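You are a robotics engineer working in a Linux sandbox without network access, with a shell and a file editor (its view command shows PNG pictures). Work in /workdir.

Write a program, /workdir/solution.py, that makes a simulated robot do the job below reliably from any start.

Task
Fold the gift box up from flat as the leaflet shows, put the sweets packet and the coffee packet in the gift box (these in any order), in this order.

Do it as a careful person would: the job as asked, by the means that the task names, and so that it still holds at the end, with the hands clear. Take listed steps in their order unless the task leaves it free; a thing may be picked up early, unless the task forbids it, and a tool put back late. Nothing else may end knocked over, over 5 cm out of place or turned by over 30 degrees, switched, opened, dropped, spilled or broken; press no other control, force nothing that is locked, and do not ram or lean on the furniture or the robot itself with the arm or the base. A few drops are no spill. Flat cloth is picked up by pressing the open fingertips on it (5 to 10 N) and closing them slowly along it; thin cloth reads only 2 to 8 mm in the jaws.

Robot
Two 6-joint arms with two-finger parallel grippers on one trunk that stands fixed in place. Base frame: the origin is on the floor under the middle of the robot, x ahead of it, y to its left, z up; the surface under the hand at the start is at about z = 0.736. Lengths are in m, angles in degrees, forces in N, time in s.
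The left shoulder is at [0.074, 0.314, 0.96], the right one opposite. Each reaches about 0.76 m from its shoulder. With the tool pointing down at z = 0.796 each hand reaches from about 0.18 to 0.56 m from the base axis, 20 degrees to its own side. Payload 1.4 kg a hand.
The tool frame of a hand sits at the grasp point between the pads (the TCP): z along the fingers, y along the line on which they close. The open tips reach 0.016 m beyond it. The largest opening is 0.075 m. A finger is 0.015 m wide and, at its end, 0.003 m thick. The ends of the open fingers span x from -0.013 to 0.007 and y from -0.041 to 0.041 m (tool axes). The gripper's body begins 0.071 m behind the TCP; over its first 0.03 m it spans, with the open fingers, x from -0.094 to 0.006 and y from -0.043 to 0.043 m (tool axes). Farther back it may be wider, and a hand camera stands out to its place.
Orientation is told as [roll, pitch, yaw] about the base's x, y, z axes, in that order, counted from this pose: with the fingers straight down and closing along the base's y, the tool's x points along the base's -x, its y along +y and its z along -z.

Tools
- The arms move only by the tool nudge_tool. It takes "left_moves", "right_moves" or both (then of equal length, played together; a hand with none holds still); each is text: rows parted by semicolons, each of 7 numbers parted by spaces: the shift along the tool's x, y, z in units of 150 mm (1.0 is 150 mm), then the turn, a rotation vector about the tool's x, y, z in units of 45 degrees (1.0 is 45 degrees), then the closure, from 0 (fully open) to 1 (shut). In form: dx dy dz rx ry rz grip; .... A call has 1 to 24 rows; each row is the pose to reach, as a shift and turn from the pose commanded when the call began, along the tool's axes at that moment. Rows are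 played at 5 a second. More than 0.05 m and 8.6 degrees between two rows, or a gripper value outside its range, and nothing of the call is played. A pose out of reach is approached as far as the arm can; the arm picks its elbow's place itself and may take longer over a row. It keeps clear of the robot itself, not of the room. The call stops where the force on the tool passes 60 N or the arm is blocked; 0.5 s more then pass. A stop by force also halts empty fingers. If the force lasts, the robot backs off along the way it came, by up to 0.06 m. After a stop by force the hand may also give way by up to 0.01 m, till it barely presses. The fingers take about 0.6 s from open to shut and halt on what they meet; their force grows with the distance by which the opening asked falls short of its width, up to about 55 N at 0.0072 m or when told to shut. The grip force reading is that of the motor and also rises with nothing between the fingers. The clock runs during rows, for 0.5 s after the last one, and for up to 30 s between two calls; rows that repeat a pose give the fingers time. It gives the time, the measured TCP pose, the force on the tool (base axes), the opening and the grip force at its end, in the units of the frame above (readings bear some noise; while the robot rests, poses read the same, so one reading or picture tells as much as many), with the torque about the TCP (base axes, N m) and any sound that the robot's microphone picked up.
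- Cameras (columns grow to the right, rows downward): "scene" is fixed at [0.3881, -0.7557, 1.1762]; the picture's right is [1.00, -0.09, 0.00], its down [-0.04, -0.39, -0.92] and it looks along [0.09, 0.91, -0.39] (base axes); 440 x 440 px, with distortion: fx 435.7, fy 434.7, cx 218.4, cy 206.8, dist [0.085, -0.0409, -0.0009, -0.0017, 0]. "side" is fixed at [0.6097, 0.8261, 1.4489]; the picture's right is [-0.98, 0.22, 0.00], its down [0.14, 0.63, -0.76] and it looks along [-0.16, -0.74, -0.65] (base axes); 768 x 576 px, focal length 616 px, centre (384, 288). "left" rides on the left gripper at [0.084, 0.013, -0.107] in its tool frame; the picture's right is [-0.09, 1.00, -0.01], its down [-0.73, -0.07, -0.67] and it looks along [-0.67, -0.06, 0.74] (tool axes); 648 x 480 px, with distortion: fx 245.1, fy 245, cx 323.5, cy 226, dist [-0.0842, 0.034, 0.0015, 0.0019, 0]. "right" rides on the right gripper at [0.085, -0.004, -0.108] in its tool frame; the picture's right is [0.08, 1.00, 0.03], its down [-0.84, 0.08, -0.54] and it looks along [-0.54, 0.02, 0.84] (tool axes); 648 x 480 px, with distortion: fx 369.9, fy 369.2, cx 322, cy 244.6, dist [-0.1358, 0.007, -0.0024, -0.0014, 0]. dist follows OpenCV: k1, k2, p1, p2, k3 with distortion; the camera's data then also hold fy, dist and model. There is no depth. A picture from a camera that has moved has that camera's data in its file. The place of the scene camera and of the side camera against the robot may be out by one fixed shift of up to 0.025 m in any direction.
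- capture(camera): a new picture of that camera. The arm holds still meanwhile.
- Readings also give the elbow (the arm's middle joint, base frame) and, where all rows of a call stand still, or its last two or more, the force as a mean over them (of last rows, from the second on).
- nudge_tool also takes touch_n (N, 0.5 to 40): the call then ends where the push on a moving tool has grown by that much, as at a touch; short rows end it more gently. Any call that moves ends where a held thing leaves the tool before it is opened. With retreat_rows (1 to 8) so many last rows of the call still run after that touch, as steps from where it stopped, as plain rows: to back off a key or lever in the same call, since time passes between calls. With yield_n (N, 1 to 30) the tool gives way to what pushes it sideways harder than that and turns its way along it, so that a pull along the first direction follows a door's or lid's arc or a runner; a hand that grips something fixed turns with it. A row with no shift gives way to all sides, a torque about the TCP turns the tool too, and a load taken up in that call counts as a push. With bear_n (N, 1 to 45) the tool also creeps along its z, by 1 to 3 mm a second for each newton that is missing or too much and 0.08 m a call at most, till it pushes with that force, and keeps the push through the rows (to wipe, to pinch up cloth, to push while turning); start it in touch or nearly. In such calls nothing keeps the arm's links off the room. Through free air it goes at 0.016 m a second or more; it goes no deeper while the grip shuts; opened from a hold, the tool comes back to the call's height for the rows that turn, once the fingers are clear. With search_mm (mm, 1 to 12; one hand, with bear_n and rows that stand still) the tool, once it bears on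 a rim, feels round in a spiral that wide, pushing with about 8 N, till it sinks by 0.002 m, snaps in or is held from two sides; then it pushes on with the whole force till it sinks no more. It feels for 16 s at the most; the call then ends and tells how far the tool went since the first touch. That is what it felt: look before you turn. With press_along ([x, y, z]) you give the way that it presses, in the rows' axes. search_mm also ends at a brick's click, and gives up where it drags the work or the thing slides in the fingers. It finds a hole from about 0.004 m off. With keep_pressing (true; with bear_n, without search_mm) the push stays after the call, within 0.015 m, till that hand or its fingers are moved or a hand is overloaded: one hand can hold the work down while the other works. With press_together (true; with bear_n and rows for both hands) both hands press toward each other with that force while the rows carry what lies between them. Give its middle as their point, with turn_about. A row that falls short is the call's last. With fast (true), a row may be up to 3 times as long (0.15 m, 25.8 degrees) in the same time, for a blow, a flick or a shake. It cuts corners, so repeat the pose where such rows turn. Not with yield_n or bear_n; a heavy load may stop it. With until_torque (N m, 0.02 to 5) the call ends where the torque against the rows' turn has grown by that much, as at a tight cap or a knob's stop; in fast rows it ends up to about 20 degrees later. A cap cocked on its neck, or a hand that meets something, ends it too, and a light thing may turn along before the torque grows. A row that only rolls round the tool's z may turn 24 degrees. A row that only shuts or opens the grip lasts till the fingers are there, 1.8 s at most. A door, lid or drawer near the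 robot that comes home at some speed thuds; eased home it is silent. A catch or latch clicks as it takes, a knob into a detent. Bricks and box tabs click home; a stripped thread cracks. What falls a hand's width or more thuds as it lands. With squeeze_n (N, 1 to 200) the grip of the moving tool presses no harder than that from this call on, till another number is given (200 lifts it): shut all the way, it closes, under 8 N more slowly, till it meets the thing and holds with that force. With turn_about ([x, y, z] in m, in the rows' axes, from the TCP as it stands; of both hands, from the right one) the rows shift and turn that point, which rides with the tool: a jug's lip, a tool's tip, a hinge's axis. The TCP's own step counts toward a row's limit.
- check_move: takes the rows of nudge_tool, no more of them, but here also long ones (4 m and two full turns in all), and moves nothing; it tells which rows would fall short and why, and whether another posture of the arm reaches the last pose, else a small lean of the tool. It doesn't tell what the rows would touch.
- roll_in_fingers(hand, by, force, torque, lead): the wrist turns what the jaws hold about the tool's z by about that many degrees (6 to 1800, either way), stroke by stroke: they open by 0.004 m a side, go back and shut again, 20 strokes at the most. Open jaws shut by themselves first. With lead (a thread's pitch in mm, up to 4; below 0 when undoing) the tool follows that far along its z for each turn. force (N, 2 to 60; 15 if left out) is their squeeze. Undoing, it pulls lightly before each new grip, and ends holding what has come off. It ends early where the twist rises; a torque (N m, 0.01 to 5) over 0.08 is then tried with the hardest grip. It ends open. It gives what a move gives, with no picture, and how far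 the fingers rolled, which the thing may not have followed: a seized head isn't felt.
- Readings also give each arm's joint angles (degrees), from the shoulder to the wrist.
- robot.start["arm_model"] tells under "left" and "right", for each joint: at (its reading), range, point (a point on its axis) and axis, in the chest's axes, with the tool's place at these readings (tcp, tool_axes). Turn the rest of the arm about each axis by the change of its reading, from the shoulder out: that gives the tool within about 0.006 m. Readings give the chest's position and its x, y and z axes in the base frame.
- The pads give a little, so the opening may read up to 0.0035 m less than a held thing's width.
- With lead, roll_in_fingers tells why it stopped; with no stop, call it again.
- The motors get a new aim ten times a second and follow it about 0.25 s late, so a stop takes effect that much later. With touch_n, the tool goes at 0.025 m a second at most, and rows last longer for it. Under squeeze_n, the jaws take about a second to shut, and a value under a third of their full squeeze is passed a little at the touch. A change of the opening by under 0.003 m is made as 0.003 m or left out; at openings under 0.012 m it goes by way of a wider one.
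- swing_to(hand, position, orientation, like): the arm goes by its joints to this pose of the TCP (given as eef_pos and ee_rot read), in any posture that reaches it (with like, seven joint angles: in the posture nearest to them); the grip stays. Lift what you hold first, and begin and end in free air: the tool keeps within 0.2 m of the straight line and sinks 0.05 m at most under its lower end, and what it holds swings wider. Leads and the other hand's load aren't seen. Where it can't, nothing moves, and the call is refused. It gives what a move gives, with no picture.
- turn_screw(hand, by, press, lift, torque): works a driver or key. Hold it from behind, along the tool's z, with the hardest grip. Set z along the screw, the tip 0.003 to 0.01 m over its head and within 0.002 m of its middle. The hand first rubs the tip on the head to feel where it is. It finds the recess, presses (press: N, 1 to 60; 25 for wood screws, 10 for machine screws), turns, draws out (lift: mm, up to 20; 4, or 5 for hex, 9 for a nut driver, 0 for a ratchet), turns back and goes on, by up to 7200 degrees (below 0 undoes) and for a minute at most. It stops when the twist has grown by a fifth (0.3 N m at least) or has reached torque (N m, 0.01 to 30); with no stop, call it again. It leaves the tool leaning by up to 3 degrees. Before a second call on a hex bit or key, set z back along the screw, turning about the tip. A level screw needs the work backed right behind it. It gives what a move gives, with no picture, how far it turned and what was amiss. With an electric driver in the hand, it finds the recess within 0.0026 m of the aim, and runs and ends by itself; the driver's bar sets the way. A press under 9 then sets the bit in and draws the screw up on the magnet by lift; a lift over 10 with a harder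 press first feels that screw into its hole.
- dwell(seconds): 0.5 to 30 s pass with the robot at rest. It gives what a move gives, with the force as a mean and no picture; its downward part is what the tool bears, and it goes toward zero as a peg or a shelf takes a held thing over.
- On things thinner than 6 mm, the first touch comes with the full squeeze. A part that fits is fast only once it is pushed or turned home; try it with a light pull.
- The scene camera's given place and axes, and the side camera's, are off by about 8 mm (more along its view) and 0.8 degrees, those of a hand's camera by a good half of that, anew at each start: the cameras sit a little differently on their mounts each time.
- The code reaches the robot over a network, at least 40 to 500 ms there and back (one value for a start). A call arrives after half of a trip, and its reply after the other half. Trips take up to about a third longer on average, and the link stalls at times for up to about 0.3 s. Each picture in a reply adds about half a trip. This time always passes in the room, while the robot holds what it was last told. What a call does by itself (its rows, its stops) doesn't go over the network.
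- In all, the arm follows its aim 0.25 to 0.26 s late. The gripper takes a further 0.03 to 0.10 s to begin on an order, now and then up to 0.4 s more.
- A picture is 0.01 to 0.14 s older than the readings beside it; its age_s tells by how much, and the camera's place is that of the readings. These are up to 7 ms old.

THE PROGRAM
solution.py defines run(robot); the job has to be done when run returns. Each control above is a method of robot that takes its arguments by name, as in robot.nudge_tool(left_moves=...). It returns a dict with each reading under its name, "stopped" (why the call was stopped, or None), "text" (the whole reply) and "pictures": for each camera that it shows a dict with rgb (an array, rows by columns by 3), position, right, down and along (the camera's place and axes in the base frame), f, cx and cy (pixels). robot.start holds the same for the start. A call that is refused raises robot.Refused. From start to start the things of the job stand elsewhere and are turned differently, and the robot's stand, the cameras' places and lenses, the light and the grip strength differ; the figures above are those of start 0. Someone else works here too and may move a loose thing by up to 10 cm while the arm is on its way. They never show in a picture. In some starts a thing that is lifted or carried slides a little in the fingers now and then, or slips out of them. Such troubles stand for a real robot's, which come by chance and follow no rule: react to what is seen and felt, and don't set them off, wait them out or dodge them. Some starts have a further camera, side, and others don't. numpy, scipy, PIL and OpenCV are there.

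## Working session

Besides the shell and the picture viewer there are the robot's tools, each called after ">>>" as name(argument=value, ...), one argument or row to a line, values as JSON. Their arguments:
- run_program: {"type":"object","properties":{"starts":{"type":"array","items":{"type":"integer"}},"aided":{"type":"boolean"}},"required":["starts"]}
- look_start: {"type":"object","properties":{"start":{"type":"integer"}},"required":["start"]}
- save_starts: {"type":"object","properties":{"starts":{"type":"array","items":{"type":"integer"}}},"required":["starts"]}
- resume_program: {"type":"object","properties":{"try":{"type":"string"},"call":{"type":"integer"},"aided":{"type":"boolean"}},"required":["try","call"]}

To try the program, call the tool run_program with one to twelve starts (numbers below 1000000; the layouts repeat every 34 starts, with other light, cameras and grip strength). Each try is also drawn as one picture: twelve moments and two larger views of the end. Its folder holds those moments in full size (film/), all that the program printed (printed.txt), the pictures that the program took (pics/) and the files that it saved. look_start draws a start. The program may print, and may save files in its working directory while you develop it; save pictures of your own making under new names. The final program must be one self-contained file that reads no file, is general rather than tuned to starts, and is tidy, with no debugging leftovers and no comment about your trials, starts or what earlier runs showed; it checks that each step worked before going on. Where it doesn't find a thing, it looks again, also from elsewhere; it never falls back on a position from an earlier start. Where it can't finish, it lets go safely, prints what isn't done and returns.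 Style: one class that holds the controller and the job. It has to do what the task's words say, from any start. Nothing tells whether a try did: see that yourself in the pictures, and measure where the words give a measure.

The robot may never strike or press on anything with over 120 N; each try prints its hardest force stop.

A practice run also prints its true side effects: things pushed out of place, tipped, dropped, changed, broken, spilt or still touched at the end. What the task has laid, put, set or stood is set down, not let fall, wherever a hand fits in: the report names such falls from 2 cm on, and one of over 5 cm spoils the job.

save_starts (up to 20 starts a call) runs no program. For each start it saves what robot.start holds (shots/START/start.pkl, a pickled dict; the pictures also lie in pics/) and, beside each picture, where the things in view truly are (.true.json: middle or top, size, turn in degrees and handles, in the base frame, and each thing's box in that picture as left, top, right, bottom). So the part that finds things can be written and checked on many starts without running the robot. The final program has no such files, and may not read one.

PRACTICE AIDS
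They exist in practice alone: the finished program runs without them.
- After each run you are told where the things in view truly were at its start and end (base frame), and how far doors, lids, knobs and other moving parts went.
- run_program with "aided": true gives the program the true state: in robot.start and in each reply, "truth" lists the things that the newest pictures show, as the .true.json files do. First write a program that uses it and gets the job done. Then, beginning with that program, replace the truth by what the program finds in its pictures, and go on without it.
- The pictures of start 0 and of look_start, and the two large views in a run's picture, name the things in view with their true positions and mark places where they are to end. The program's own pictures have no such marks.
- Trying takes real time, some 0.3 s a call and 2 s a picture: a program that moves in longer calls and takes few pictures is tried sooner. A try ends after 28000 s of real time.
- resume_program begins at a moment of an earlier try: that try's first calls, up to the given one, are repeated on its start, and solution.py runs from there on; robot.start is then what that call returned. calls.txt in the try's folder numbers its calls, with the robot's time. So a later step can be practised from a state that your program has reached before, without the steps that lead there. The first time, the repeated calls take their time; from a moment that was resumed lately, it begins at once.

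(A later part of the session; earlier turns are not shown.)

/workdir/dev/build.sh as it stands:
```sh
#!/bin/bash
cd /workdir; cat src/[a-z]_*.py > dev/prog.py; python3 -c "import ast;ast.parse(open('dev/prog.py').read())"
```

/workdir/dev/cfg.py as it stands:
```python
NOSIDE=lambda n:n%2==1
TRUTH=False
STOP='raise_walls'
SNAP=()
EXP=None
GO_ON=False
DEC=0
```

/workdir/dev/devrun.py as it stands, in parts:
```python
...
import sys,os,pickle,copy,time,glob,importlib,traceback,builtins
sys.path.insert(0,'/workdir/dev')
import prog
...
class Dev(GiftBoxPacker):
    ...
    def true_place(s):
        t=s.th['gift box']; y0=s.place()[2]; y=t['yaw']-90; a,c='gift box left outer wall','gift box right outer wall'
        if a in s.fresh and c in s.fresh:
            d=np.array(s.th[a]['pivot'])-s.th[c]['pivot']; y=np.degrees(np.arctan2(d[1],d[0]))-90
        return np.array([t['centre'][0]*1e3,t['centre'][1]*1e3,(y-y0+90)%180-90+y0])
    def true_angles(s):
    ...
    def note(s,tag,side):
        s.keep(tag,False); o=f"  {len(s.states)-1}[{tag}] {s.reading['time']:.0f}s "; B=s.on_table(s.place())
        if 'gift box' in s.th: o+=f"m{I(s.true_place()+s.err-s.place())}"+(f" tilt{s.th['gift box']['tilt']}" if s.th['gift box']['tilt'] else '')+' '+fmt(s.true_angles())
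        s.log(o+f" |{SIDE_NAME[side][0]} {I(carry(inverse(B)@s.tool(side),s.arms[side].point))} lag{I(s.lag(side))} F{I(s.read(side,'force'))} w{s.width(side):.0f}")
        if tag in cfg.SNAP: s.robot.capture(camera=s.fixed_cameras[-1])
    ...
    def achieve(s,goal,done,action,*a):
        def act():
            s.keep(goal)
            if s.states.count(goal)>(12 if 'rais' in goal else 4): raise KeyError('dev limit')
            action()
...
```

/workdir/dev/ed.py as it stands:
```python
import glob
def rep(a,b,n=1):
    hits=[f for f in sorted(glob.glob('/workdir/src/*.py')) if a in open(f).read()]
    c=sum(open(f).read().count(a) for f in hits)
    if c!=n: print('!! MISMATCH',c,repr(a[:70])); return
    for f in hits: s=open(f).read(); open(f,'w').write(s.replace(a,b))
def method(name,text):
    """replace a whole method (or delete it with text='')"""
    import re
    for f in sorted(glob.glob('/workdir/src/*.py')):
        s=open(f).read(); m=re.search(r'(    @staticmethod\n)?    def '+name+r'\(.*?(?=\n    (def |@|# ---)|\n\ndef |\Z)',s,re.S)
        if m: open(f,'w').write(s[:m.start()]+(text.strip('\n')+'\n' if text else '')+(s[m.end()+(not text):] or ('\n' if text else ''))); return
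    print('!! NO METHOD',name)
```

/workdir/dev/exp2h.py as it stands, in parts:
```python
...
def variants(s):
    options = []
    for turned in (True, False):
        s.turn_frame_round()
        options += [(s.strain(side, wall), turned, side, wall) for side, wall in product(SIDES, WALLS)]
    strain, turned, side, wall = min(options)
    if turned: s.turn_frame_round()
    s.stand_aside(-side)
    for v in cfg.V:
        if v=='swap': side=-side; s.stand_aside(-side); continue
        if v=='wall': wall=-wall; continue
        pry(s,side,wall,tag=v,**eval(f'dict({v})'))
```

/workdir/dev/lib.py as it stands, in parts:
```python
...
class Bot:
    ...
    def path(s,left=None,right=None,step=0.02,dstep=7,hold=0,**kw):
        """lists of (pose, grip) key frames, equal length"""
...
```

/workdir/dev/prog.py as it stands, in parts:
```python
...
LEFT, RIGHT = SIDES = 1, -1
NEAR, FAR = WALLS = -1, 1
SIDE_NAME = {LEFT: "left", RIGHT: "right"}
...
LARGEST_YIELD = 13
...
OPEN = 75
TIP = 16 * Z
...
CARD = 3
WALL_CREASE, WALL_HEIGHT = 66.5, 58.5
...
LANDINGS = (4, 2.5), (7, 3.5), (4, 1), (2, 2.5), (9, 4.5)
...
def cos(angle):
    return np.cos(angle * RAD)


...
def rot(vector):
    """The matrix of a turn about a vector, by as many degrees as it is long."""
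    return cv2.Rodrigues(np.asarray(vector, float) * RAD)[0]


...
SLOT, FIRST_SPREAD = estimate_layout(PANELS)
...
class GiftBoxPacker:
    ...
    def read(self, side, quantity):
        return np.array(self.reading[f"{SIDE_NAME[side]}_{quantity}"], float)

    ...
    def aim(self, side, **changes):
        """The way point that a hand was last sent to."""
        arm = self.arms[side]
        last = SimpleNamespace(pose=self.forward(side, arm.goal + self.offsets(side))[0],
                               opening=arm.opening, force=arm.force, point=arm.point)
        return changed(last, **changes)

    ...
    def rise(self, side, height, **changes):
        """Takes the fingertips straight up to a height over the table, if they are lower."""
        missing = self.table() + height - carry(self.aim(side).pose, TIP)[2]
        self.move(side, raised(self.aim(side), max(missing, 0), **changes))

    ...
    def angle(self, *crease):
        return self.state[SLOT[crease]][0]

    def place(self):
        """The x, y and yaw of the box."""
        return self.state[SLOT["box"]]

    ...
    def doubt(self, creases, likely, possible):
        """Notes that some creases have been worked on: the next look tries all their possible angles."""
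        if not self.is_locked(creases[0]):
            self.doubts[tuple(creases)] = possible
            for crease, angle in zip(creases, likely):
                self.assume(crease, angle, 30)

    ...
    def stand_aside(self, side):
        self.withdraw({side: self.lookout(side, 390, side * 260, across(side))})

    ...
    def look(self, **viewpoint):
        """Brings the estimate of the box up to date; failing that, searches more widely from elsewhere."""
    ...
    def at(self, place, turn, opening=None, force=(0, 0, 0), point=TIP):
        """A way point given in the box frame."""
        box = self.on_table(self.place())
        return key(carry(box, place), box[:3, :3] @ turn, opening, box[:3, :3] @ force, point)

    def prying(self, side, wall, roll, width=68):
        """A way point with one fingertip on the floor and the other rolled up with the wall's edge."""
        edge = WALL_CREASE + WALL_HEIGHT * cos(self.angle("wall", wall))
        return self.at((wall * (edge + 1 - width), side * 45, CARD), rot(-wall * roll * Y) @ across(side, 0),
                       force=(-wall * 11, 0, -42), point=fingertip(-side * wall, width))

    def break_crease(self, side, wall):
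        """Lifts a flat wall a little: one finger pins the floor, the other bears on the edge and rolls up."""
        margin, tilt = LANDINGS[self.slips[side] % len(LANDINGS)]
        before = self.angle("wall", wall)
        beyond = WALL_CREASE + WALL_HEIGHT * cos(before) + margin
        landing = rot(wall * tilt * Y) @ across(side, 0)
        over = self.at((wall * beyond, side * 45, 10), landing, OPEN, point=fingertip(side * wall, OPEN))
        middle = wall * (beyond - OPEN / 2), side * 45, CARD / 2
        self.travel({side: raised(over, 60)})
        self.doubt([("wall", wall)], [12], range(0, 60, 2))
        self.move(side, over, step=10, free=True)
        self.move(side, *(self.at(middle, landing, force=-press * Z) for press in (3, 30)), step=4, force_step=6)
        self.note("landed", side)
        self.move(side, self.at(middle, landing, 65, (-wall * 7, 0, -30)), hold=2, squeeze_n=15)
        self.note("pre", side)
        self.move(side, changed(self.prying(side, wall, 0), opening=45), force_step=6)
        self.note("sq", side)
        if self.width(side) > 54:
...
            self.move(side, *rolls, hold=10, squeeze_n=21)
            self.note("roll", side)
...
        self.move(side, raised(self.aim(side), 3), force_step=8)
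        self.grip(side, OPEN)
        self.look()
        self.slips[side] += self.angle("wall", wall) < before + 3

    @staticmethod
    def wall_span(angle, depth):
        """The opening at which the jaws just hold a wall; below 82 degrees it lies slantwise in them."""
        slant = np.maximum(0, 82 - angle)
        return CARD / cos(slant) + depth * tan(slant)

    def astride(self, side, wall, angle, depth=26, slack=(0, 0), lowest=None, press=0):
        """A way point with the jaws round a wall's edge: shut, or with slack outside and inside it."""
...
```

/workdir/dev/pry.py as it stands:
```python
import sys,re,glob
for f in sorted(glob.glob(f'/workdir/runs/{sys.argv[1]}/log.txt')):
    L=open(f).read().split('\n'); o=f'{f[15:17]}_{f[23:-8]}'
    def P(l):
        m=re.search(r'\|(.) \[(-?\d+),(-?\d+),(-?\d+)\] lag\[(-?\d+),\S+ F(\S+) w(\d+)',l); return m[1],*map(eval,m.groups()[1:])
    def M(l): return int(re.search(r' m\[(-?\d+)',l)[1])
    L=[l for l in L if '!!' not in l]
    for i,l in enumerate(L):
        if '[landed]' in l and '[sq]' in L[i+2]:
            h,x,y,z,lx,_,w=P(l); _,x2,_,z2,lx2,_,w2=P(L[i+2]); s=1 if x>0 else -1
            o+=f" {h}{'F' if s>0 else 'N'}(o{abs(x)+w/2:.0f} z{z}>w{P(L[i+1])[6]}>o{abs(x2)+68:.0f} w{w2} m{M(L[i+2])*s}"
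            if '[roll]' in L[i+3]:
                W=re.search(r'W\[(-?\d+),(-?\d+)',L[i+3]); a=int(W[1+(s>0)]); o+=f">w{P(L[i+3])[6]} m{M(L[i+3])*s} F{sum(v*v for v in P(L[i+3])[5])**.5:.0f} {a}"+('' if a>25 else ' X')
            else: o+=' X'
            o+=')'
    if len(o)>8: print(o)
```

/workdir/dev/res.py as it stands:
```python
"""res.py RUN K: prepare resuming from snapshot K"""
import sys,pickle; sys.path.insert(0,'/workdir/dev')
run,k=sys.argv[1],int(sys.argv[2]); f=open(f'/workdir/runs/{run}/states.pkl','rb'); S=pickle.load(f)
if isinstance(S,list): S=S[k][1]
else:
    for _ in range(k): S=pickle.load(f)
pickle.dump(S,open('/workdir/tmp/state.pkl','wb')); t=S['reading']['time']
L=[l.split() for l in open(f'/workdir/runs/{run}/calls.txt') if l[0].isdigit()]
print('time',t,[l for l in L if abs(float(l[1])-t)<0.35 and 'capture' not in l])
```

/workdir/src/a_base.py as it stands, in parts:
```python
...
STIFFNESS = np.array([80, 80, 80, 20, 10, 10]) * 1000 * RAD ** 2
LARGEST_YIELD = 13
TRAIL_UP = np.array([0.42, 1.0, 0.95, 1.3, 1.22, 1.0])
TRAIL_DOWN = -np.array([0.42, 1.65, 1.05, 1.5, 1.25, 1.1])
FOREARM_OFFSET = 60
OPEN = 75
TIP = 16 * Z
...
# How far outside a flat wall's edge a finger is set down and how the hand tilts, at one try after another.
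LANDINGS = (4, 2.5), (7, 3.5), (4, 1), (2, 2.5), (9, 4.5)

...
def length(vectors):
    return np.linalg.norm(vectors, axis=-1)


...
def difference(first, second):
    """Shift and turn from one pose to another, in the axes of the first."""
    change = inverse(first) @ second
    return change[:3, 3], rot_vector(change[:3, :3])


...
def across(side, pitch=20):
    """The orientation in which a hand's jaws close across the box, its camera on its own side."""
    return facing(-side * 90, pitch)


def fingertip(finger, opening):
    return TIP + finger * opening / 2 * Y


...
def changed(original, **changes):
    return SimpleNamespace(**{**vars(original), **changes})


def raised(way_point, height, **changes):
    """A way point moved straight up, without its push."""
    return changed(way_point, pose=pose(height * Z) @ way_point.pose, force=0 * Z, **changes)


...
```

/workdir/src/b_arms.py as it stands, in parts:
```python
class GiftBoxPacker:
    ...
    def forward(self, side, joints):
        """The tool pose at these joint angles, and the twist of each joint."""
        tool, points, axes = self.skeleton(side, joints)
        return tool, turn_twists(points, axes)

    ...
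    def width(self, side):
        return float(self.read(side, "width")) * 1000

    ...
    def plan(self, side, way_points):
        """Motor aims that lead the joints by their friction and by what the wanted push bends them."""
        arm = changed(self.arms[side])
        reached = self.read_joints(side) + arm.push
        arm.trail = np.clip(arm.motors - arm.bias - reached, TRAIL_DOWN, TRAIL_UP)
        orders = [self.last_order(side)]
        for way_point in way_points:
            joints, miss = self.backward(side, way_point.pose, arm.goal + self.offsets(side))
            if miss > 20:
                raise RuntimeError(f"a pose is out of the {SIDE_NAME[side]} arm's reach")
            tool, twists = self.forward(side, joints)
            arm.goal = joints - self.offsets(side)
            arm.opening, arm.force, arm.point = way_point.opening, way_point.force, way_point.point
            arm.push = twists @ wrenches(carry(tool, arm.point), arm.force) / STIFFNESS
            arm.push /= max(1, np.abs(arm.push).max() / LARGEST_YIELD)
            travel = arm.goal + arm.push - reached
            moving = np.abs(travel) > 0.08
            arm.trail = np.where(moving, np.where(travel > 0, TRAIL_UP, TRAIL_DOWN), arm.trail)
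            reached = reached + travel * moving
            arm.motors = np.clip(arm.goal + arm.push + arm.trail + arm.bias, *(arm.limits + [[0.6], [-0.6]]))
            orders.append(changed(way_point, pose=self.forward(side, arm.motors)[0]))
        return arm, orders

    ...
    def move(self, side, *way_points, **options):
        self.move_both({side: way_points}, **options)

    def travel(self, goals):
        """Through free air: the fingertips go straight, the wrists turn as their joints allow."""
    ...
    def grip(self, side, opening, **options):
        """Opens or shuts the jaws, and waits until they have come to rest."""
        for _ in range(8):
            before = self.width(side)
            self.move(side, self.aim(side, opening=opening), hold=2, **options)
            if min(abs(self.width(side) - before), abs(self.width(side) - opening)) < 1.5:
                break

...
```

```bash
cd /workdir
cat > tmp/e.py <<'EOF'
import sys; sys.path.insert(0,'/workdir/dev')
from ed import *
rep("force=(-wall * 11, 0, -42)","force=(-wall * 13, 0, -43)")
rep('''            arm.push /= max(1, np.abs(arm.push).max() / LARGEST_YIELD)
''','''            arm.push /= max(1, *length(difference(tool, self.forward(side, joints + arm.push)[0])) / LARGEST_LEAD)
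''')
rep('''LARGEST_YIELD = 13
''','')
rep('''FOREARM_OFFSET = 60
''','''LARGEST_LEAD = 165, 32
FOREARM_OFFSET = 60
''')
method('break_crease','''
    def break_crease(self, side, wall):
        """Lifts a flat wall a little: one finger pins the floor, the other bears on the edge and rolls up."""
        margin, tilt = LANDINGS[self.slips[side] % len(LANDINGS)]
        before = self.angle("wall", wall)

        def beside_edge(gap, lean, push, press, opening=OPEN):
            return self.at((wall * (WALL_CREASE + WALL_HEIGHT * cos(before) + gap), side * 45, 0),
                           rot(wall * lean * Y) @ across(side, 0), opening, (-wall * push, 0, -press),
                           fingertip(side * wall, opening))

        landed = beside_edge(margin, 6, 0, 3)
        self.travel({side: raised(landed, 70)})
        self.doubt([("wall", wall)], [12], range(0, 60, 2))
        self.move(side, raised(landed, 10), step=10, free=True)
        self.move(side, landed, beside_edge(-3, 6, 2, 3), step=4, hold=1)
        self.note("slid", side)
        self.state[SLOT["box"]] -= 3 * wall * rot(self.place()[2] * Z) @ X
        self.move(side, changed(beside_edge(0, tilt, 7, 30), point=TIP), step=4, force_step=6)
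        self.note("landed", side)
        self.move(side, changed(beside_edge(0, tilt, 8, 34, 68), point=TIP), hold=1, squeeze_n=15)
        self.note("pre", side)
        self.move(side, changed(self.prying(side, wall, 0), opening=45), force_step=6)
        self.note("sq", side)
        if self.width(side) > 54:
            rolls = [self.prying(side, wall, roll, self.width(side)) for roll in np.r_[0:10:2, 10:29:0.6]]
            self.move(side, *rolls, hold=10, squeeze_n=21)
            self.note("roll", side)
            self.move(side, raised(rolls[16], 0), turn_step=5, force_step=5)
        self.move(side, raised(self.aim(side), 3), force_step=8)
        self.grip(side, OPEN)
        self.look()
        self.slips[side] += self.angle("wall", wall) < before + 3
''')
rep("(4, 2.5), (7, 3.5), (4, 1), (2, 2.5), (9, 4.5)","(6, 2), (9, 3.5), (6, 0.5)")
EOF
python3 tmp/e.py; dev/build.sh; sed -i "s/(12 if 'rais'/(16 if 'rais'/" dev/devrun.py
sed -i 's/(o{abs(x)+w\/2:.0f} z{z}>/(m{M(L[i-1])*s} o{abs(x)+w\/2:.0f} z{z}>/' dev/pry.py
```

```text
(no output)
```

>>> resume_program(
  try="066_start22",
  call=45,
  aided=true,
)

```text
start 22: the program ran to its end; ended at 501 s after 223 calls; force stops 0; side effects: giftbox back is still touched; picture: runs/076_start22/film.png
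truly, at the start (base frame, m): gift box middle [0.367, -0.139, 0.747], turned -86.0 degrees; sweets packet middle [0.348, 0.305, 0.76], turned -14.0 degrees; gift box inside top [0.371, -0.139, 0.748], turned -86.0 degrees; coffee packet middle [0.245, -0.373, 0.762], turned -18.0 degrees; gift box right front ear middle [0.282, -0.28, 0.747], turned to 0.0 degrees (shut 90.0, open 0.0); gift box left front ear middle [0.263, -0.011, 0.747], turned to 0.0 degrees (shut 90.0, open 0.0); gift box right outer wall middle [0.376, -0.276, 0.747], turned to 0.0 degrees (shut 90.0, open 0.0); gift box left wall top middle [0.355, 0.031, 0.747], turned to 0.0 degrees (shut 90.0, open 0.0); gift box left inner wall middle [0.353, 0.062, 0.747], turned to 0.0 degrees (shut 90.0, open 0.0); gift box right wall top middle [0.378, -0.308, 0.747], turned to 0.0 degrees (shut 90.0, open 0.0); gift box left outer wall middle [0.357, -0.002, 0.747], turned to 0.0 degrees (shut 90.0, open 0.0); gift box front wall middle [0.271, -0.145, 0.747], turned to 0.0 degrees (shut 90.0, open 0.0); gift box right inner wall middle [0.38, -0.34, 0.747], turned to 0.0 degrees (shut 90.0, open 0.0); gift box right back ear middle [0.47, -0.267, 0.747], turned to 0.0 degrees (shut 90.0, open 0.0); gift box left back ear middle [0.452, 0.002, 0.747], turned to 0.0 degrees (shut 90.0, open 0.0); gift box back wall middle [0.462, -0.132, 0.747], turned to 0.0 degrees (shut 90.0, open 0.0)
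truly, at the end (base frame, m): gift box middle [0.397, -0.002, 0.747], turned -90.0 degrees; sweets packet middle [0.385, 0.37, 0.76], turned 2.0 degrees; gift box inside top [0.401, -0.002, 0.748], turned -90.0 degrees; coffee packet middle [0.242, -0.374, 0.762], turned -18.0 degrees; gift box back wall middle [0.463, -0.002, 0.776], turned to 89.8 degrees (shut 90.0, open 0.0); gift box right back ear middle [0.463, -0.137, 0.775], turned to 0.0 degrees (shut 90.0, open 0.0); gift box right outer wall middle [0.396, -0.139, 0.747], turned to 0.0 degrees (shut 90.0, open 0.0); gift box right wall top middle [0.396, -0.171, 0.747], turned to -0.0 degrees (shut 90.0, open 0.0); gift box front wall middle [0.327, -0.001, 0.776], turned to 83.2 degrees (shut 90.0, open 0.0); gift box right front ear middle [0.325, -0.136, 0.774], turned to -1.7 degrees (shut 90.0, open 0.0); gift box right inner wall middle [0.396, -0.203, 0.747], turned to 0.0 degrees (shut 90.0, open 0.0); gift box left inner wall middle [0.398, 0.2, 0.747], turned to 0.0 degrees (shut 90.0, open 0.0); gift box left back ear middle [0.464, 0.133, 0.775], turned to 0.0 degrees (shut 90.0, open 0.0); gift box left front ear middle [0.327, 0.133, 0.774], turned to -1.7 degrees (shut 90.0, open 0.0); gift box left wall top middle [0.397, 0.168, 0.747], turned to -0.0 degrees (shut 90.0, open 0.0); gift box left outer wall middle [0.397, 0.136, 0.747], turned to 0.0 degrees (shut 90.0, open 0.0)
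truly, parts that move: gift box right front ear turns from 90 (shut) to 0 (open) degrees: 0 at the start, -14.7 to 0.2 on the way, -1.7 at the end; gift box left front ear turns from 90 (shut) to 0 (open) degrees: 0 at the start, -14.7 to 0 on the way, -1.7 at the end; gift box right outer wall turns from 90 (shut) to 0 (open) degrees: 0 at the start, 0 to 0.9 on the way, 0 at the end; gift box left wall top turns from 90 (shut) to 0 (open) degrees: 0 at the start, 0 to 0 on the way, -0 at the end; gift box left inner wall turns from 90 (shut) to 0 (open) degrees: 0 at the start, 0 to 0 on the way, 0 at the end; gift box right wall top turns from 90 (shut) to 0 (open) degrees: 0 at the start, 0 to 0 on the way, -0 at the end; gift box left outer wall turns from 90 (shut) to 0 (open) degrees: 0 at the start, 0 to 0.3 on the way, 0 at the end; gift box front wall turns from 90 (shut) to 0 (open) degrees: 0 at the start, 0 to 143.4 on the way, 83.2 at the end
```

```bash
cd /workdir && python3 dev/pry.py '076*'; python3 dev/sum.py 076; grep -h '^look' runs/076*/log.txt | cut -c1-60
```

```text
76_22 rF(m0 o121 z-8>w71>o115 w71 m3>w44 m2 F26 1 X) rF(m0 o126 z-8>w69>o118 w63 m3>w54 m2 F28 34) rF(m0 o122 z-8>w68>o116 w66 m3>w52 m3 F28 46) lN(m0 o124 z0>w68>o126 w66 m3>w44 m3 F36 0 X) lN(m0 o126 z-2>w67>o128 w64 m3>w44 m2 F36 0 X) lN(m0 o124 z0>w73>o124 w73 m3>w46 m3 F36 3 X) rN(m0 o130 z0>w68>o129 w67 m3>w43 m2 F34 7 X) rN(m-2 o124 z1>w68>o126 w64 m-2>w54 m-2 F34 40) rN(m0 o122 z1>w69>o124 w66 m-1>w52 m-1 F33 51)
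22: raislw:0 7 14 21 28 35 42 49 56 63 70 creanw:77 end:86 DONE time 500 real 526 cpu 17 qmin 0.91
look13 93s q0.94 [369,-139,3] W[0,2] err[3,0,0] z-1
look14 132s q0.95 [364,-139,3] W[0,10] err[4,0,0] z-1
look15 172s q0.92 [337,-148,7] W[0,18] err[3,0,-1] z-1
look16 206s q0.96 [382,-52,-1] W[0,63] err[3,1,0] z-1
look17 242s q0.96 [384,-52,-1] W[0,63] err[3,0,0] z-1
look18 278s q0.96 [387,-51,-1] W[0,63] err[4,1,-1] z-1
look19 314s q0.96 [388,-51,-2] W[3,63] err[4,1,-1] z-0
look20 353s q0.96 [392,-50,-1] W[8,63] err[5,0,-1] z-0
look21 391s q0.95 [397,-49,0] W[14,63] err[4,1,-1] z-0
look22 428s q0.96 [403,-49,1] W[21,63] err[5,1,0] z-0
look23 461s q0.93 [398,0,2] W[60,62] err[6,0,-1] z-0
look24 476s q0.91 [400,-3,1] W[60,90] err[6,0,-1] z-0
look25 500s q0.96 [402,-1,-1] W[83,89] L[-3,0] R[-2,0] err[5
```

```bash
cd /workdir && cat > dev/exp.py <<'EOF'
from prog import *
import cfg
def pry(s,side,wall,S=10,F=5,top=15,tilt=2,p2=34,y=45,tag='',S2=None,dr=1.5,pitch=0,yaw=0,fy=0):
    A=lambda:s.true_angles()['wall',wall]
    base=rot(yaw*Z)@across(side,pitch)
    def be(gap, lean, push, press, opening=OPEN):
        return s.at((wall * (125 + gap), side * y, 0), rot(wall * lean * Y) @ base, opening, (-wall * push, 0, -press), fingertip(side * wall, opening))
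    landed=be(6,6,0,3)
    s.travel({side: raised(landed, 30)})
    s.move(side, raised(landed,10), step=10, free=True)
    s.move(side, landed, be(-3,6,4,3), step=4, hold=1)
    m=s.true_place()+s.err-s.place(); s.state[SLOT['box']]+=m
    s.move(side, changed(be(0, tilt, F/2, 30), point=TIP), step=4, force_step=6)
    s.move(side, changed(be(0, tilt, F/2, 34, 68), point=TIP), hold=1, squeeze_n=S)
    o=f'{SIDE_NAME[side][0]}{wall} {tag}: m{m[0]:.0f}'; w=68
    rolls = [s.at((wall*(126-w),side*y,CARD),rot(-wall*roll*Y)@base,45,force=(-wall*F,fy,-p2),point=fingertip(-side*wall,w)) for roll in np.arange(0, top+.1, dr)]
    for i in range(len(rolls)):
        s.move(side,rolls[i],**({'squeeze_n':S2} if S2 and i>0 else {}))
        if i==0 or i>2: o+=f" {s.width(side):.0f}:{A():.0f}:g{s.read(side,'grasp_force'):.0f}"
        if s.width(side)<50 or A()>15: break
    s.move(side,raised(rolls[i//2], 0), turn_step=5)
    s.move(side,raised(s.aim(side), 3), force_step=8)
    s.grip(side, OPEN,squeeze_n=200); s.rise(side,35)
    s.state[SLOT['box']]=s.true_place()+s.err
    s.log(o+f" rest{A():.0f}")
def variants(s):
    side,wall=LEFT,NEAR
    s.stand_aside(-side)
    for v in cfg.V:
        if v=='swap': side=-side; s.stand_aside(-side); continue
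        pry(s,side,wall,tag=v,**eval(f'dict({v})'))
EOF
cat >> dev/cfg.py <<'EOF'
EXP='variants'
V=['','pitch=5','pitch=-5','yaw=4','yaw=-4','fy=4','fy=-4','S=14,F=13,p2=43,S2=21','S=14,F=18,p2=46,S2=25','S=14,F=18,p2=46,S2=18','swap','','S=14,F=18,p2=46,S2=25']
EOF
python3 dev/res.py 076_start22 28
```

```text
time 206.4 [['113', '206.4', 's', 'nudge_tool']]
```

>>> resume_program(
  try="076_start22",
  call=113,
  aided=true,
)

```text
start 22: the program ran to its end; ended at 518 s after 216 calls; force stops 0; side effects: none; picture: runs/077_start22/film.png
truly, at the start (base frame, m): gift box middle [0.367, -0.139, 0.747], turned -86.0 degrees; sweets packet middle [0.348, 0.305, 0.76], turned -14.0 degrees; gift box inside top [0.371, -0.139, 0.748], turned -86.0 degrees; coffee packet middle [0.245, -0.373, 0.762], turned -18.0 degrees; gift box right front ear middle [0.282, -0.28, 0.747], turned to 0.0 degrees (shut 90.0, open 0.0); gift box left front ear middle [0.263, -0.011, 0.747], turned to 0.0 degrees (shut 90.0, open 0.0); gift box right outer wall middle [0.376, -0.276, 0.747], turned to 0.0 degrees (shut 90.0, open 0.0); gift box left wall top middle [0.355, 0.031, 0.747], turned to 0.0 degrees (shut 90.0, open 0.0); gift box left inner wall middle [0.353, 0.062, 0.747], turned to 0.0 degrees (shut 90.0, open 0.0); gift box right wall top middle [0.378, -0.308, 0.747], turned to 0.0 degrees (shut 90.0, open 0.0); gift box left outer wall middle [0.357, -0.002, 0.747], turned to 0.0 degrees (shut 90.0, open 0.0); gift box front wall middle [0.271, -0.145, 0.747], turned to 0.0 degrees (shut 90.0, open 0.0); gift box right inner wall middle [0.38, -0.34, 0.747], turned to 0.0 degrees (shut 90.0, open 0.0); gift box right back ear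 middle [0.47, -0.267, 0.747], turned to 0.0 degrees (shut 90.0, open 0.0); gift box left back ear middle [0.452, 0.002, 0.747], turned to 0.0 degrees (shut 90.0, open 0.0); gift box back wall middle [0.462, -0.132, 0.747], turned to 0.0 degrees (shut 90.0, open 0.0)
truly, at the end (base frame, m): gift box middle [0.543, -0.097, 0.747], turned -105.0 degrees; sweets packet middle [0.385, 0.37, 0.76], turned 2.0 degrees; gift box inside top [0.547, -0.098, 0.748], turned -105.0 degrees; coffee packet middle [0.242, -0.374, 0.762], turned -18.0 degrees; gift box front wall middle [0.451, -0.072, 0.747], turned to 0.0 degrees (shut 90.0, open 0.0); gift box right front ear middle [0.418, -0.203, 0.747], turned to 0.2 degrees (shut 90.0, open 0.0); gift box right outer wall middle [0.508, -0.23, 0.747], turned to 0.4 degrees (shut 90.0, open 0.0); gift box right wall top middle [0.5, -0.261, 0.747], turned to -0.0 degrees (shut 90.0, open 0.0); gift box back wall middle [0.621, -0.117, 0.773], turned to 61.6 degrees (shut 90.0, open 0.0); gift box left front ear middle [0.487, 0.058, 0.747], turned to 0.0 degrees (shut 90.0, open 0.0); gift box right inner wall middle [0.492, -0.292, 0.747], turned to 0.0 degrees (shut 90.0, open 0.0); gift box right back ear middle [0.586, -0.247, 0.771], turned to 0.0 degrees (shut 90.0, open 0.0); gift box left outer wall middle [0.579, 0.036, 0.747], turned to 0.2 degrees (shut 90.0, open 0.0); gift box left wall top middle [0.587, 0.067, 0.747], turned to -0.0 degrees (shut 90.0, open 0.0); gift box left back ear middle [0.655, 0.013, 0.771], turned to 0.0 degrees (shut 90.0, open 0.0); gift box left inner wall middle [0.595, 0.098, 0.747], turned to 0.0 degrees (shut 90.0, open 0.0)
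truly, parts that move: gift box right front ear turns from 90 (shut) to 0 (open) degrees: 0 at the start, 0 to 0.2 on the way, 0.2 at the end; gift box left front ear turns from 90 (shut) to 0 (open) degrees: 0 at the start, 0 to 0 on the way, 0 at the end; gift box right outer wall turns from 90 (shut) to 0 (open) degrees: 0 at the start, 0 to 0.9 on the way, 0.4 at the end; gift box left wall top turns from 90 (shut) to 0 (open) degrees: 0 at the start, 0 to 0 on the way, -0 at the end; gift box left inner wall turns from 90 (shut) to 0 (open) degrees: 0 at the start, 0 to 0 on the way, 0 at the end; gift box right wall top turns from 90 (shut) to 0 (open) degrees: 0 at the start, 0 to 0 on the way, -0 at the end; gift box left outer wall turns from 90 (shut) to 0 (open) degrees: 0 at the start, 0 to 0.3 on the way, 0.2 at the end; gift box front wall turns from 90 (shut) to 0 (open) degrees: 0 at the start, 0 to 12.7 on the way, 0 at the end
```

```bash
cd /workdir && grep -v 'left the tool' runs/077_start22/log.txt | cut -c1-220
```

```text
resumed 206.4 206.4
cams ['scene', 'side']
l-1 : m12 65:1:g10 65:5:g9 65:6:g9 65:8:g8 65:9:g8 49:-0:g0 rest0
l-1 pitch=5: m18 65:0:g10 65:5:g9 65:6:g8 65:7:g8 65:9:g8 45:0:g0 rest0
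l-1 pitch=-5: m11 67:0:g13 66:5:g10 66:7:g10 66:9:g9 66:10:g9 64:0:g0 46:0:g0 rest0
l-1 yaw=4: m7 66:1:g13 65:5:g11 65:6:g9 61:0:g0 47:0:g0 rest0
l-1 yaw=-4: m12 65:0:g9 65:6:g8 65:7:g8 65:9:g8 46:0:g0 rest0
l-1 fy=4: m12 64:1:g14 63:5:g11 63:7:g11 63:8:g11 63:10:g11 63:11:g10 63:13:g9 46:0:g0 rest0
l-1 fy=-4: m11 64:1:g8 63:5:g8 63:7:g7 63:9:g7 63:10:g6 61:-0:g0 44:0:g0 rest0
l-1 S=14,F=13,p2=43,S2=21: m9 65:1:g9 63:6:g17 56:8:g16 55:9:g17 55:10:g17 55:12:g16 55:11:g21 55:11:g20 55:11:g20 rest0
l-1 S=14,F=18,p2=46,S2=25: m8 64:1:g14 55:6:g26 55:8:g25 55:9:g26 55:10:g25 55:10:g25 54:10:g23 54:10:g23 54:10:g23 rest0
l-1 S=14,F=18,p2=46,S2=18: m7 61:1:g11 61:5:g16 61:7:g15 61:8:g15 61:8:g14 61:8:g14 61:8:g14 61:8:g16 60:8:g15 rest0
r-1 : m16 67:2:g11 66:6:g11 66:8:g9 66:10:g9 63:0:g0 46:0:g0 rest0
r-1 S=14,F=18,p2=46,S2=25: m12 70:1:g8 54:6:g20 53:8:g24 47:0:g0 rest0
```

```bash
cd /workdir && python3 - <<'EOF'
s=open('dev/exp.py').read()
s=s.replace("fy=0):","fy=0,back=None):").replace("be(-3,6,4,3)","be(-3,6,2.5,3)")
s=s.replace("""o=f'{SIDE_NAME[side][0]}{wall} {tag}: m{m[0]:.0f}'""","""o=f'{SIDE_NAME[side][0]}{wall} {tag}: m{m[0]:.0f} a{A():.1f}'""")
s=s.replace("""    s.move(side,raised(rolls[i//2], 0), turn_step=5)
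""","""    if back is None: s.move(side,raised(rolls[i//2], 0), turn_step=5)
    else:
        w=s.width(side)
        s.move(side,s.at((wall*(126-w),side*y,CARD),rot(-wall*back*Y)@base,45,force=(0,0,-25),point=fingertip(-side*wall,w)),turn_step=1); o+=f" low{A():.1f}"
        s.move(side,s.aim(side,opening=OPEN,force=-20*Z+3*wall*X),hold=2); o+=f" open{A():.1f}"
""").replace("rest{A():.0f}","rest{A():.1f}")
open('dev/exp.py','w').write(s)
EOF
cat >> dev/cfg.py <<'EOF'
V=['','top=4.5,back=1','','top=4.5,back=0','','swap','','top=4.5,back=1','','top=4.5,back=3','']
EOF
```

```text
(no output)
```

>>> resume_program(
  try="076_start22",
  call=113,
  aided=true,
)

```text
start 22: the program ran to its end; ended at 441 s after 166 calls; force stops 0; side effects: none; picture: runs/078_start22/film.png
truly, at the start (base frame, m): gift box middle [0.367, -0.139, 0.747], turned -86.0 degrees; sweets packet middle [0.348, 0.305, 0.76], turned -14.0 degrees; gift box inside top [0.371, -0.139, 0.748], turned -86.0 degrees; coffee packet middle [0.245, -0.373, 0.762], turned -18.0 degrees; gift box right front ear middle [0.282, -0.28, 0.747], turned to 0.0 degrees (shut 90.0, open 0.0); gift box left front ear middle [0.263, -0.011, 0.747], turned to 0.0 degrees (shut 90.0, open 0.0); gift box right outer wall middle [0.376, -0.276, 0.747], turned to 0.0 degrees (shut 90.0, open 0.0); gift box left wall top middle [0.355, 0.031, 0.747], turned to 0.0 degrees (shut 90.0, open 0.0); gift box left inner wall middle [0.353, 0.062, 0.747], turned to 0.0 degrees (shut 90.0, open 0.0); gift box right wall top middle [0.378, -0.308, 0.747], turned to 0.0 degrees (shut 90.0, open 0.0); gift box left outer wall middle [0.357, -0.002, 0.747], turned to 0.0 degrees (shut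 90.0, open 0.0); gift box front wall middle [0.271, -0.145, 0.747], turned to 0.0 degrees (shut 90.0, open 0.0); gift box right inner wall middle [0.38, -0.34, 0.747], turned to 0.0 degrees (shut 90.0, open 0.0); gift box right back ear middle [0.47, -0.267, 0.747], turned to 0.0 degrees (shut 90.0, open 0.0); gift box left back ear middle [0.452, 0.002, 0.747], turned to 0.0 degrees (shut 90.0, open 0.0); gift box back wall middle [0.462, -0.132, 0.747], turned to 0.0 degrees (shut 90.0, open 0.0)
truly, at the end (base frame, m): gift box middle [0.414, -0.052, 0.747], turned -89.0 degrees; sweets packet middle [0.385, 0.37, 0.76], turned 2.0 degrees; gift box inside top [0.418, -0.052, 0.748], turned -89.0 degrees; coffee packet middle [0.242, -0.374, 0.762], turned -18.0 degrees; gift box front wall middle [0.319, -0.054, 0.747], turned to 0.0 degrees (shut 90.0, open 0.0); gift box right front ear middle [0.323, -0.189, 0.747], turned to 0.2 degrees (shut 90.0, open 0.0); gift box right outer wall middle [0.417, -0.189, 0.747], turned to 0.0 degrees (shut 90.0, open 0.0); gift box right wall top middle [0.418, -0.222, 0.747], turned to -0.0 degrees (shut 90.0, open 0.0); gift box back wall middle [0.494, -0.05, 0.773], turned to 62.3 degrees (shut 90.0, open 0.0); gift box left front ear middle [0.317, 0.081, 0.747], turned to 0.0 degrees (shut 90.0, open 0.0); gift box right inner wall middle [0.419, -0.254, 0.747], turned to 0.0 degrees (shut 90.0, open 0.0); gift box right back ear middle [0.497, -0.185, 0.771], turned to -0.0 degrees (shut 90.0, open 0.0); gift box left outer wall middle [0.411, 0.085, 0.747], turned to 0.0 degrees (shut 90.0, open 0.0); gift box left wall top middle [0.411, 0.118, 0.747], turned to 0.0 degrees (shut 90.0, open 0.0); gift box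 left back ear middle [0.491, 0.084, 0.771], turned to 0.0 degrees (shut 90.0, open 0.0); gift box left inner wall middle [0.41, 0.15, 0.747], turned to 0.0 degrees (shut 90.0, open 0.0)
truly, parts that move: gift box right front ear turns from 90 (shut) to 0 (open) degrees: 0 at the start, 0 to 0.2 on the way, 0.2 at the end; gift box left front ear turns from 90 (shut) to 0 (open) degrees: 0 at the start, 0 to 0 on the way, 0 at the end; gift box right outer wall turns from 90 (shut) to 0 (open) degrees: 0 at the start, 0 to 0.1 on the way, 0 at the end; gift box left wall top turns from 90 (shut) to 0 (open) degrees: 0 at the start, 0 to 0 on the way, 0 at the end; gift box left inner wall turns from 90 (shut) to 0 (open) degrees: 0 at the start, 0 to 0 on the way, 0 at the end; gift box right wall top turns from 90 (shut) to 0 (open) degrees: 0 at the start, 0 to 0 on the way, -0 at the end; gift box left outer wall turns from 90 (shut) to 0 (open) degrees: 0 at the start, 0 to 0 on the way, 0 at the end; gift box front wall turns from 90 (shut) to 0 (open) degrees: 0 at the start, 0 to 12.5 on the way, 0 at the end
```

```bash
cd /workdir && grep -v 'left the tool' runs/078_start22/log.txt | cut -c1-220
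```

```text
resumed 206.4 206.4
cams ['scene', 'side']
l-1 : m4 a0.0 66:1:g12 65:6:g11 65:7:g10 65:9:g10 65:10:g10 52:0:g0 46:0:g0 rest0.0
l-1 top=4.5,back=1: m0 a-0.0 66:0:g13 65:5:g10 low2.0 open1.2 rest1.2
l-1 : m2 a1.0 65:1:g10 65:6:g9 65:8:g9 65:9:g9 65:11:g8 65:12:g8 45:0:g0 rest0.0
l-1 top=4.5,back=0: m0 a-0.0 66:1:g12 66:6:g11 low0.5 open0.4 rest0.4
l-1 : m0 a0.2 65:1:g13 65:6:g11 65:7:g10 65:9:g10 65:10:g10 59:0:g0 45:0:g0 rest0.0
r-1 : m4 a-0.0 67:2:g9 67:6:g9 67:8:g9 66:10:g7 65:2:g0 47:0:g0 rest0.0
r-1 top=4.5,back=1: m2 a-0.0 67:1:g10 67:6:g9 low3.0 open1.3 rest1.3
r-1 : m0 a1.2 65:2:g12 65:7:g10 65:9:g9 65:10:g9 65:12:g8 65:12:g8 45:0:g0 rest0.1
r-1 top=4.5,back=3: m2 a0.0 67:2:g10 67:7:g8 low5.9 open0.4 rest0.4
r-1 : m2 a0.3 66:2:g11 66:7:g10 66:8:g9 66:10:g9 66:12:g8 65:12:g8 47:0:g0 rest0.0
```

```bash
cd /workdir
cat > tmp/e.py <<'EOF'
import sys; sys.path.insert(0,'/workdir/dev')
from ed import *
rep("force=(-wall * 13, 0, -43)","force=(-wall * 18, 0, -44)")
rep("beside_edge(-3, 6, 2, 3)","beside_edge(-3, 6, 2.5, 3)")
rep('''        self.state[SLOT["box"]] -= 3 * wall * rot(self.place()[2] * Z) @ X
        self.move(side, changed(beside_edge(0, tilt, 7, 30), point=TIP), step=4, force_step=6)
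        self.note("landed", side)
        self.move(side, changed(beside_edge(0, tilt, 8, 34, 68), point=TIP), hold=1, squeeze_n=15)
''','''        self.move(side, changed(beside_edge(-2, tilt, 7, 30), point=TIP), step=4, force_step=6)
        self.note("landed", side)
        self.move(side, changed(beside_edge(-2, tilt, 8, 34, 68), point=TIP), hold=1, squeeze_n=15)
''')
rep('''        if self.width(side) > 54:
            rolls = [self.prying(side, wall, roll, self.width(side)) for roll in np.r_[0:10:2, 10:29:0.6]]
            self.move(side, *rolls, hold=10, squeeze_n=21)
            self.note("roll", side)
            self.move(side, raised(rolls[16], 0), turn_step=5, force_step=5)
        self.move(side, raised(self.aim(side), 3), force_step=8)
        self.grip(side, OPEN)
''','''        self.move(side, *(self.prying(side, wall, roll, self.width(side)) for roll in np.r_[0:10:2, 10:29:0.7]),
                  hold=10, squeeze_n=19)
        self.note("roll", side)
        self.move(side, changed(self.prying(side, wall, 16, self.width(side)), force=-15 * Z), force_step=6)
        self.grip(side, OPEN)
        self.move(side, raised(self.aim(side), 3), force_step=8)
''')
EOF
python3 tmp/e.py; dev/build.sh; head -7 dev/cfg.py > tmp/c && cp tmp/c dev/cfg.py; python3 dev/res.py 066_start22 4
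```

```text
time 59.0 [['45', '59.0', 's', 'nudge_tool']]
```

>>> resume_program(
  try="066_start22",
  call=45,
  aided=true,
)

```text
start 22: the program ran to its end; ended at 543 s after 244 calls; force stops 0; side effects: giftbox back is still touched; picture: runs/079_start22/film.png
truly, at the start (base frame, m): gift box middle [0.367, -0.139, 0.747], turned -86.0 degrees; sweets packet middle [0.348, 0.305, 0.76], turned -14.0 degrees; gift box inside top [0.371, -0.139, 0.748], turned -86.0 degrees; coffee packet middle [0.245, -0.373, 0.762], turned -18.0 degrees; gift box right front ear middle [0.282, -0.28, 0.747], turned to 0.0 degrees (shut 90.0, open 0.0); gift box left front ear middle [0.263, -0.011, 0.747], turned to 0.0 degrees (shut 90.0, open 0.0); gift box right outer wall middle [0.376, -0.276, 0.747], turned to 0.0 degrees (shut 90.0, open 0.0); gift box left wall top middle [0.355, 0.031, 0.747], turned to 0.0 degrees (shut 90.0, open 0.0); gift box left inner wall middle [0.353, 0.062, 0.747], turned to 0.0 degrees (shut 90.0, open 0.0); gift box right wall top middle [0.378, -0.308, 0.747], turned to 0.0 degrees (shut 90.0, open 0.0); gift box left outer wall middle [0.357, -0.002, 0.747], turned to 0.0 degrees (shut 90.0, open 0.0); gift box front wall middle [0.271, -0.145, 0.747], turned to 0.0 degrees (shut 90.0, open 0.0); gift box right inner wall middle [0.38, -0.34, 0.747], turned to 0.0 degrees (shut 90.0, open 0.0); gift box right back ear middle [0.47, -0.267, 0.747], turned to 0.0 degrees (shut 90.0, open 0.0); gift box left back ear middle [0.452, 0.002, 0.747], turned to 0.0 degrees (shut 90.0, open 0.0); gift box back wall middle [0.462, -0.132, 0.747], turned to 0.0 degrees (shut 90.0, open 0.0)
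truly, at the end (base frame, m): gift box middle [0.401, 0.0, 0.747], turned -90.0 degrees; sweets packet middle [0.385, 0.37, 0.76], turned 2.0 degrees; gift box inside top [0.405, 0.0, 0.748], turned -90.0 degrees; coffee packet middle [0.245, -0.373, 0.762], turned -18.0 degrees; gift box back wall middle [0.467, 0.001, 0.776], turned to 90.3 degrees (shut 90.0, open 0.0); gift box right back ear middle [0.468, -0.134, 0.775], turned to 0.0 degrees (shut 90.0, open 0.0); gift box right outer wall middle [0.401, -0.137, 0.747], turned to 0.0 degrees (shut 90.0, open 0.0); gift box right wall top middle [0.402, -0.17, 0.747], turned to -0.0 degrees (shut 90.0, open 0.0); gift box front wall middle [0.332, 0.0, 0.776], turned to 85.2 degrees (shut 90.0, open 0.0); gift box right front ear middle [0.328, -0.134, 0.774], turned to -8.3 degrees (shut 90.0, open 0.0); gift box right inner wall middle [0.402, -0.201, 0.747], turned to -0.0 degrees (shut 90.0, open 0.0); gift box left back ear middle [0.466, 0.135, 0.775], turned to -0.0 degrees (shut 90.0, open 0.0); gift box left inner wall middle [0.4, 0.202, 0.747], turned to -0.0 degrees (shut 90.0, open 0.0); gift box left wall top middle [0.4, 0.17, 0.747], turned to -0.0 degrees (shut 90.0, open 0.0); gift box left front ear middle [0.327, 0.134, 0.774], turned to -8.3 degrees (shut 90.0, open 0.0); gift box left outer wall middle [0.4, 0.138, 0.747], turned to 0.0 degrees (shut 90.0, open 0.0)
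truly, parts that move: gift box right front ear turns from 90 (shut) to 0 (open) degrees: 0 at the start, -22.7 to 0.1 on the way, -8.3 at the end; gift box left front ear turns from 90 (shut) to 0 (open) degrees: 0 at the start, -22.7 to 0 on the way, -8.3 at the end; gift box right outer wall turns from 90 (shut) to 0 (open) degrees: 0 at the start, 0 to 2.7 on the way, 0 at the end; gift box left wall top turns from 90 (shut) to 0 (open) degrees: 0 at the start, 0 to 0 on the way, -0 at the end; gift box left inner wall turns from 90 (shut) to 0 (open) degrees: 0 at the start, 0 to 0 on the way, -0 at the end; gift box right wall top turns from 90 (shut) to 0 (open) degrees: 0 at the start, 0 to 0 on the way, -0 at the end; gift box left outer wall turns from 90 (shut) to 0 (open) degrees: 0 at the start, 0 to 1.6 on the way, 0 at the end; gift box front wall turns from 90 (shut) to 0 (open) degrees: 0 at the start, 0 to 146.5 on the way, 85.2 at the end
```

```bash
cd /workdir && python3 dev/pry.py '079*'; python3 dev/sum.py 079; grep -h '^look' runs/079*/log.txt | cut -c1-50
```

```text
79_22 rF(m0 o118 z-7>w70>o112 w70 m0>w44 m-1 F24 4 X) rF(m0 o118 z-8>w69>o112 w68 m0>w54 m0 F26 38) rF(m0 o117 z-8>w69>o111 w68 m0>w52 m0 F26 48) lN(m-4 o116 z1>w67>o118 w63 m-4>w43 m-9 F37 0 X) rN(m-5 o120 z1>w68>o121 w65 m-6>w46 m-6 F36 3 X) rN(m-1 o120 z0>w70>o121 w65 m-5>w44 m-6 F35 6 X) rN(m-8 o118 z-1>w68>o118 w62 m-9>w54 m-10 F35 38) rN(m-6 o116 z0>w69>o117 w62 m-9>w53 m-9 F35 45) rN(m-12 o108 z0>w68>o108 w60 m-14>w44 m-15 F35 75)
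22: raislw:0 7 14 21 28 35 42 49 56 63 70 73 creanw:80 end:90 DONE time 542 real 594 cpu 18 qmin 0.90
look13 93s q0.94 [370,-139,4] W[0,4] err[4,0,0] z-
look14 133s q0.94 [368,-139,3] W[0,12] err[4,0,0] 
look15 170s q0.95 [367,-139,3] W[0,25] err[3,0,-1]
look16 205s q0.96 [380,-54,-1] W[0,63] err[3,0,-1]
look17 241s q0.97 [390,-55,-2] W[0,63] err[4,0,0] 
look18 278s q0.96 [397,-54,-1] W[4,63] err[5,1,0] 
look19 317s q0.95 [403,-54,0] W[6,63] err[5,0,0] z
look20 354s q0.95 [413,-52,2] W[11,63] err[5,1,0] 
look21 391s q0.94 [423,-51,3] W[14,62] err[6,0,0] 
look22 428s q0.91 [434,-49,6] W[41,62] err[5,0,-1]
look23 449s q0.90 [428,-51,5] W[41,62] err[5,0,0] 
look24 468s q0.96 [404,-46,-8] W[39,62] err[6,1,-1
look25 501s q0.93 [404,-1,0] W[56,63] err[7,0,-1] 
look26 516s q0.92 [406,0,1] W[57,90] err[7,1,-1] z
look27 542s q0.93 [407,1,0] W[85,90] L[-10,0] R[-1
```

```bash
cd /workdir && python3 - <<'EOF'
s=open('dev/exp.py').read()
s=s.replace("A()>15","A()>40").replace("""{s.width(side):.0f}:{A():.0f}:g{s.read(side,'grasp_force'):.0f}\"""","""{s.width(side):.0f}:{A():.1f}:g{s.read(side,'grasp_force'):.0f}:y{s.lag(side)[1]:.0f}\"""")
open('dev/exp.py','w').write(s)
EOF
cat >> dev/cfg.py <<'EOF'
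EXP='variants'
V=['S=14,F=18,p2=44,S2=19,top=29','S=10,F=18,p2=44,S2=12,top=29','S=14,F=18,p2=44,S2=26,top=29']
EOF
python3 dev/res.py 076_start22 28
```

```text
time 206.4 [['113', '206.4', 's', 'nudge_tool']]
```

>>> resume_program(
  try="076_start22",
  call=113,
  aided=true,
)

```text
start 22: the program ran to its end; ended at 289 s after 55 calls; force stops 0; side effects: none; picture: runs/080_start22/film.png
truly, at the start (base frame, m): gift box middle [0.367, -0.139, 0.747], turned -86.0 degrees; sweets packet middle [0.348, 0.305, 0.76], turned -14.0 degrees; gift box inside top [0.371, -0.139, 0.748], turned -86.0 degrees; coffee packet middle [0.245, -0.373, 0.762], turned -18.0 degrees; gift box right front ear middle [0.282, -0.28, 0.747], turned to 0.0 degrees (shut 90.0, open 0.0); gift box left front ear middle [0.263, -0.011, 0.747], turned to 0.0 degrees (shut 90.0, open 0.0); gift box right outer wall middle [0.376, -0.276, 0.747], turned to 0.0 degrees (shut 90.0, open 0.0); gift box left wall top middle [0.355, 0.031, 0.747], turned to 0.0 degrees (shut 90.0, open 0.0); gift box left inner wall middle [0.353, 0.062, 0.747], turned to 0.0 degrees (shut 90.0, open 0.0); gift box right wall top middle [0.378, -0.308, 0.747], turned to 0.0 degrees (shut 90.0, open 0.0); gift box left outer wall middle [0.357, -0.002, 0.747], turned to 0.0 degrees (shut 90.0, open 0.0); gift box front wall middle [0.271, -0.145, 0.747], turned to 0.0 degrees (shut 90.0, open 0.0); gift box right inner wall middle [0.38, -0.34, 0.747], turned to 0.0 degrees (shut 90.0, open 0.0); gift box right back ear middle [0.47, -0.267, 0.747], turned to 0.0 degrees (shut 90.0, open 0.0); gift box left back ear middle [0.452, 0.002, 0.747], turned to 0.0 degrees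 (shut 90.0, open 0.0); gift box back wall middle [0.462, -0.132, 0.747], turned to 0.0 degrees (shut 90.0, open 0.0)
truly, at the end (base frame, m): gift box middle [0.41, -0.055, 0.747], turned -95.0 degrees; sweets packet middle [0.385, 0.37, 0.76], turned 2.0 degrees; gift box inside top [0.414, -0.055, 0.748], turned -95.0 degrees; coffee packet middle [0.242, -0.374, 0.762], turned -18.0 degrees; gift box front wall middle [0.315, -0.046, 0.747], turned to 0.0 degrees (shut 90.0, open 0.0); gift box left front ear middle [0.329, 0.088, 0.747], turned to 0.1 degrees (shut 90.0, open 0.0); gift box left outer wall middle [0.423, 0.082, 0.747], turned to 0.4 degrees (shut 90.0, open 0.0); gift box left wall top middle [0.426, 0.114, 0.747], turned to 0.0 degrees (shut 90.0, open 0.0); gift box right front ear middle [0.304, -0.181, 0.747], turned to 0.2 degrees (shut 90.0, open 0.0); gift box back wall middle [0.49, -0.062, 0.773], turned to 62.2 degrees (shut 90.0, open 0.0); gift box left inner wall middle [0.429, 0.146, 0.748], turned to 0.0 degrees (shut 90.0, open 0.0); gift box right inner wall middle [0.392, -0.256, 0.748], turned to 0.0 degrees (shut 90.0, open 0.0); gift box left back ear middle [0.502, 0.072, 0.771], turned to 0.0 degrees (shut 90.0, open 0.0); gift box right outer wall middle [0.398, -0.192, 0.747], turned to 0.4 degrees (shut 90.0, open 0.0); gift box right wall top middle [0.395, -0.224, 0.747], turned to 0.0 degrees (shut 90.0, open 0.0); gift box right back ear middle [0.477, -0.196, 0.771], turned to 0.0 degrees (shut 90.0, open 0.0)
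truly, parts that move: gift box right front ear turns from 90 (shut) to 0 (open) degrees: 0 at the start, 0 to 0.2 on the way, 0.2 at the end; gift box left front ear turns from 90 (shut) to 0 (open) degrees: 0 at the start, 0 to 0.1 on the way, 0.1 at the end; gift box right outer wall turns from 90 (shut) to 0 (open) degrees: 0 at the start, 0 to 0.5 on the way, 0.4 at the end; gift box left wall top turns from 90 (shut) to 0 (open) degrees: 0 at the start, 0 to 0 on the way, 0 at the end; gift box left inner wall turns from 90 (shut) to 0 (open) degrees: 0 at the start, 0 to 0 on the way, 0 at the end; gift box right wall top turns from 90 (shut) to 0 (open) degrees: 0 at the start, 0 to 0 on the way, 0 at the end; gift box left outer wall turns from 90 (shut) to 0 (open) degrees: 0 at the start, 0 to 0.4 on the way, 0.4 at the end; gift box front wall turns from 90 (shut) to 0 (open) degrees: 0 at the start, 0 to 13.6 on the way, 0 at the end
```

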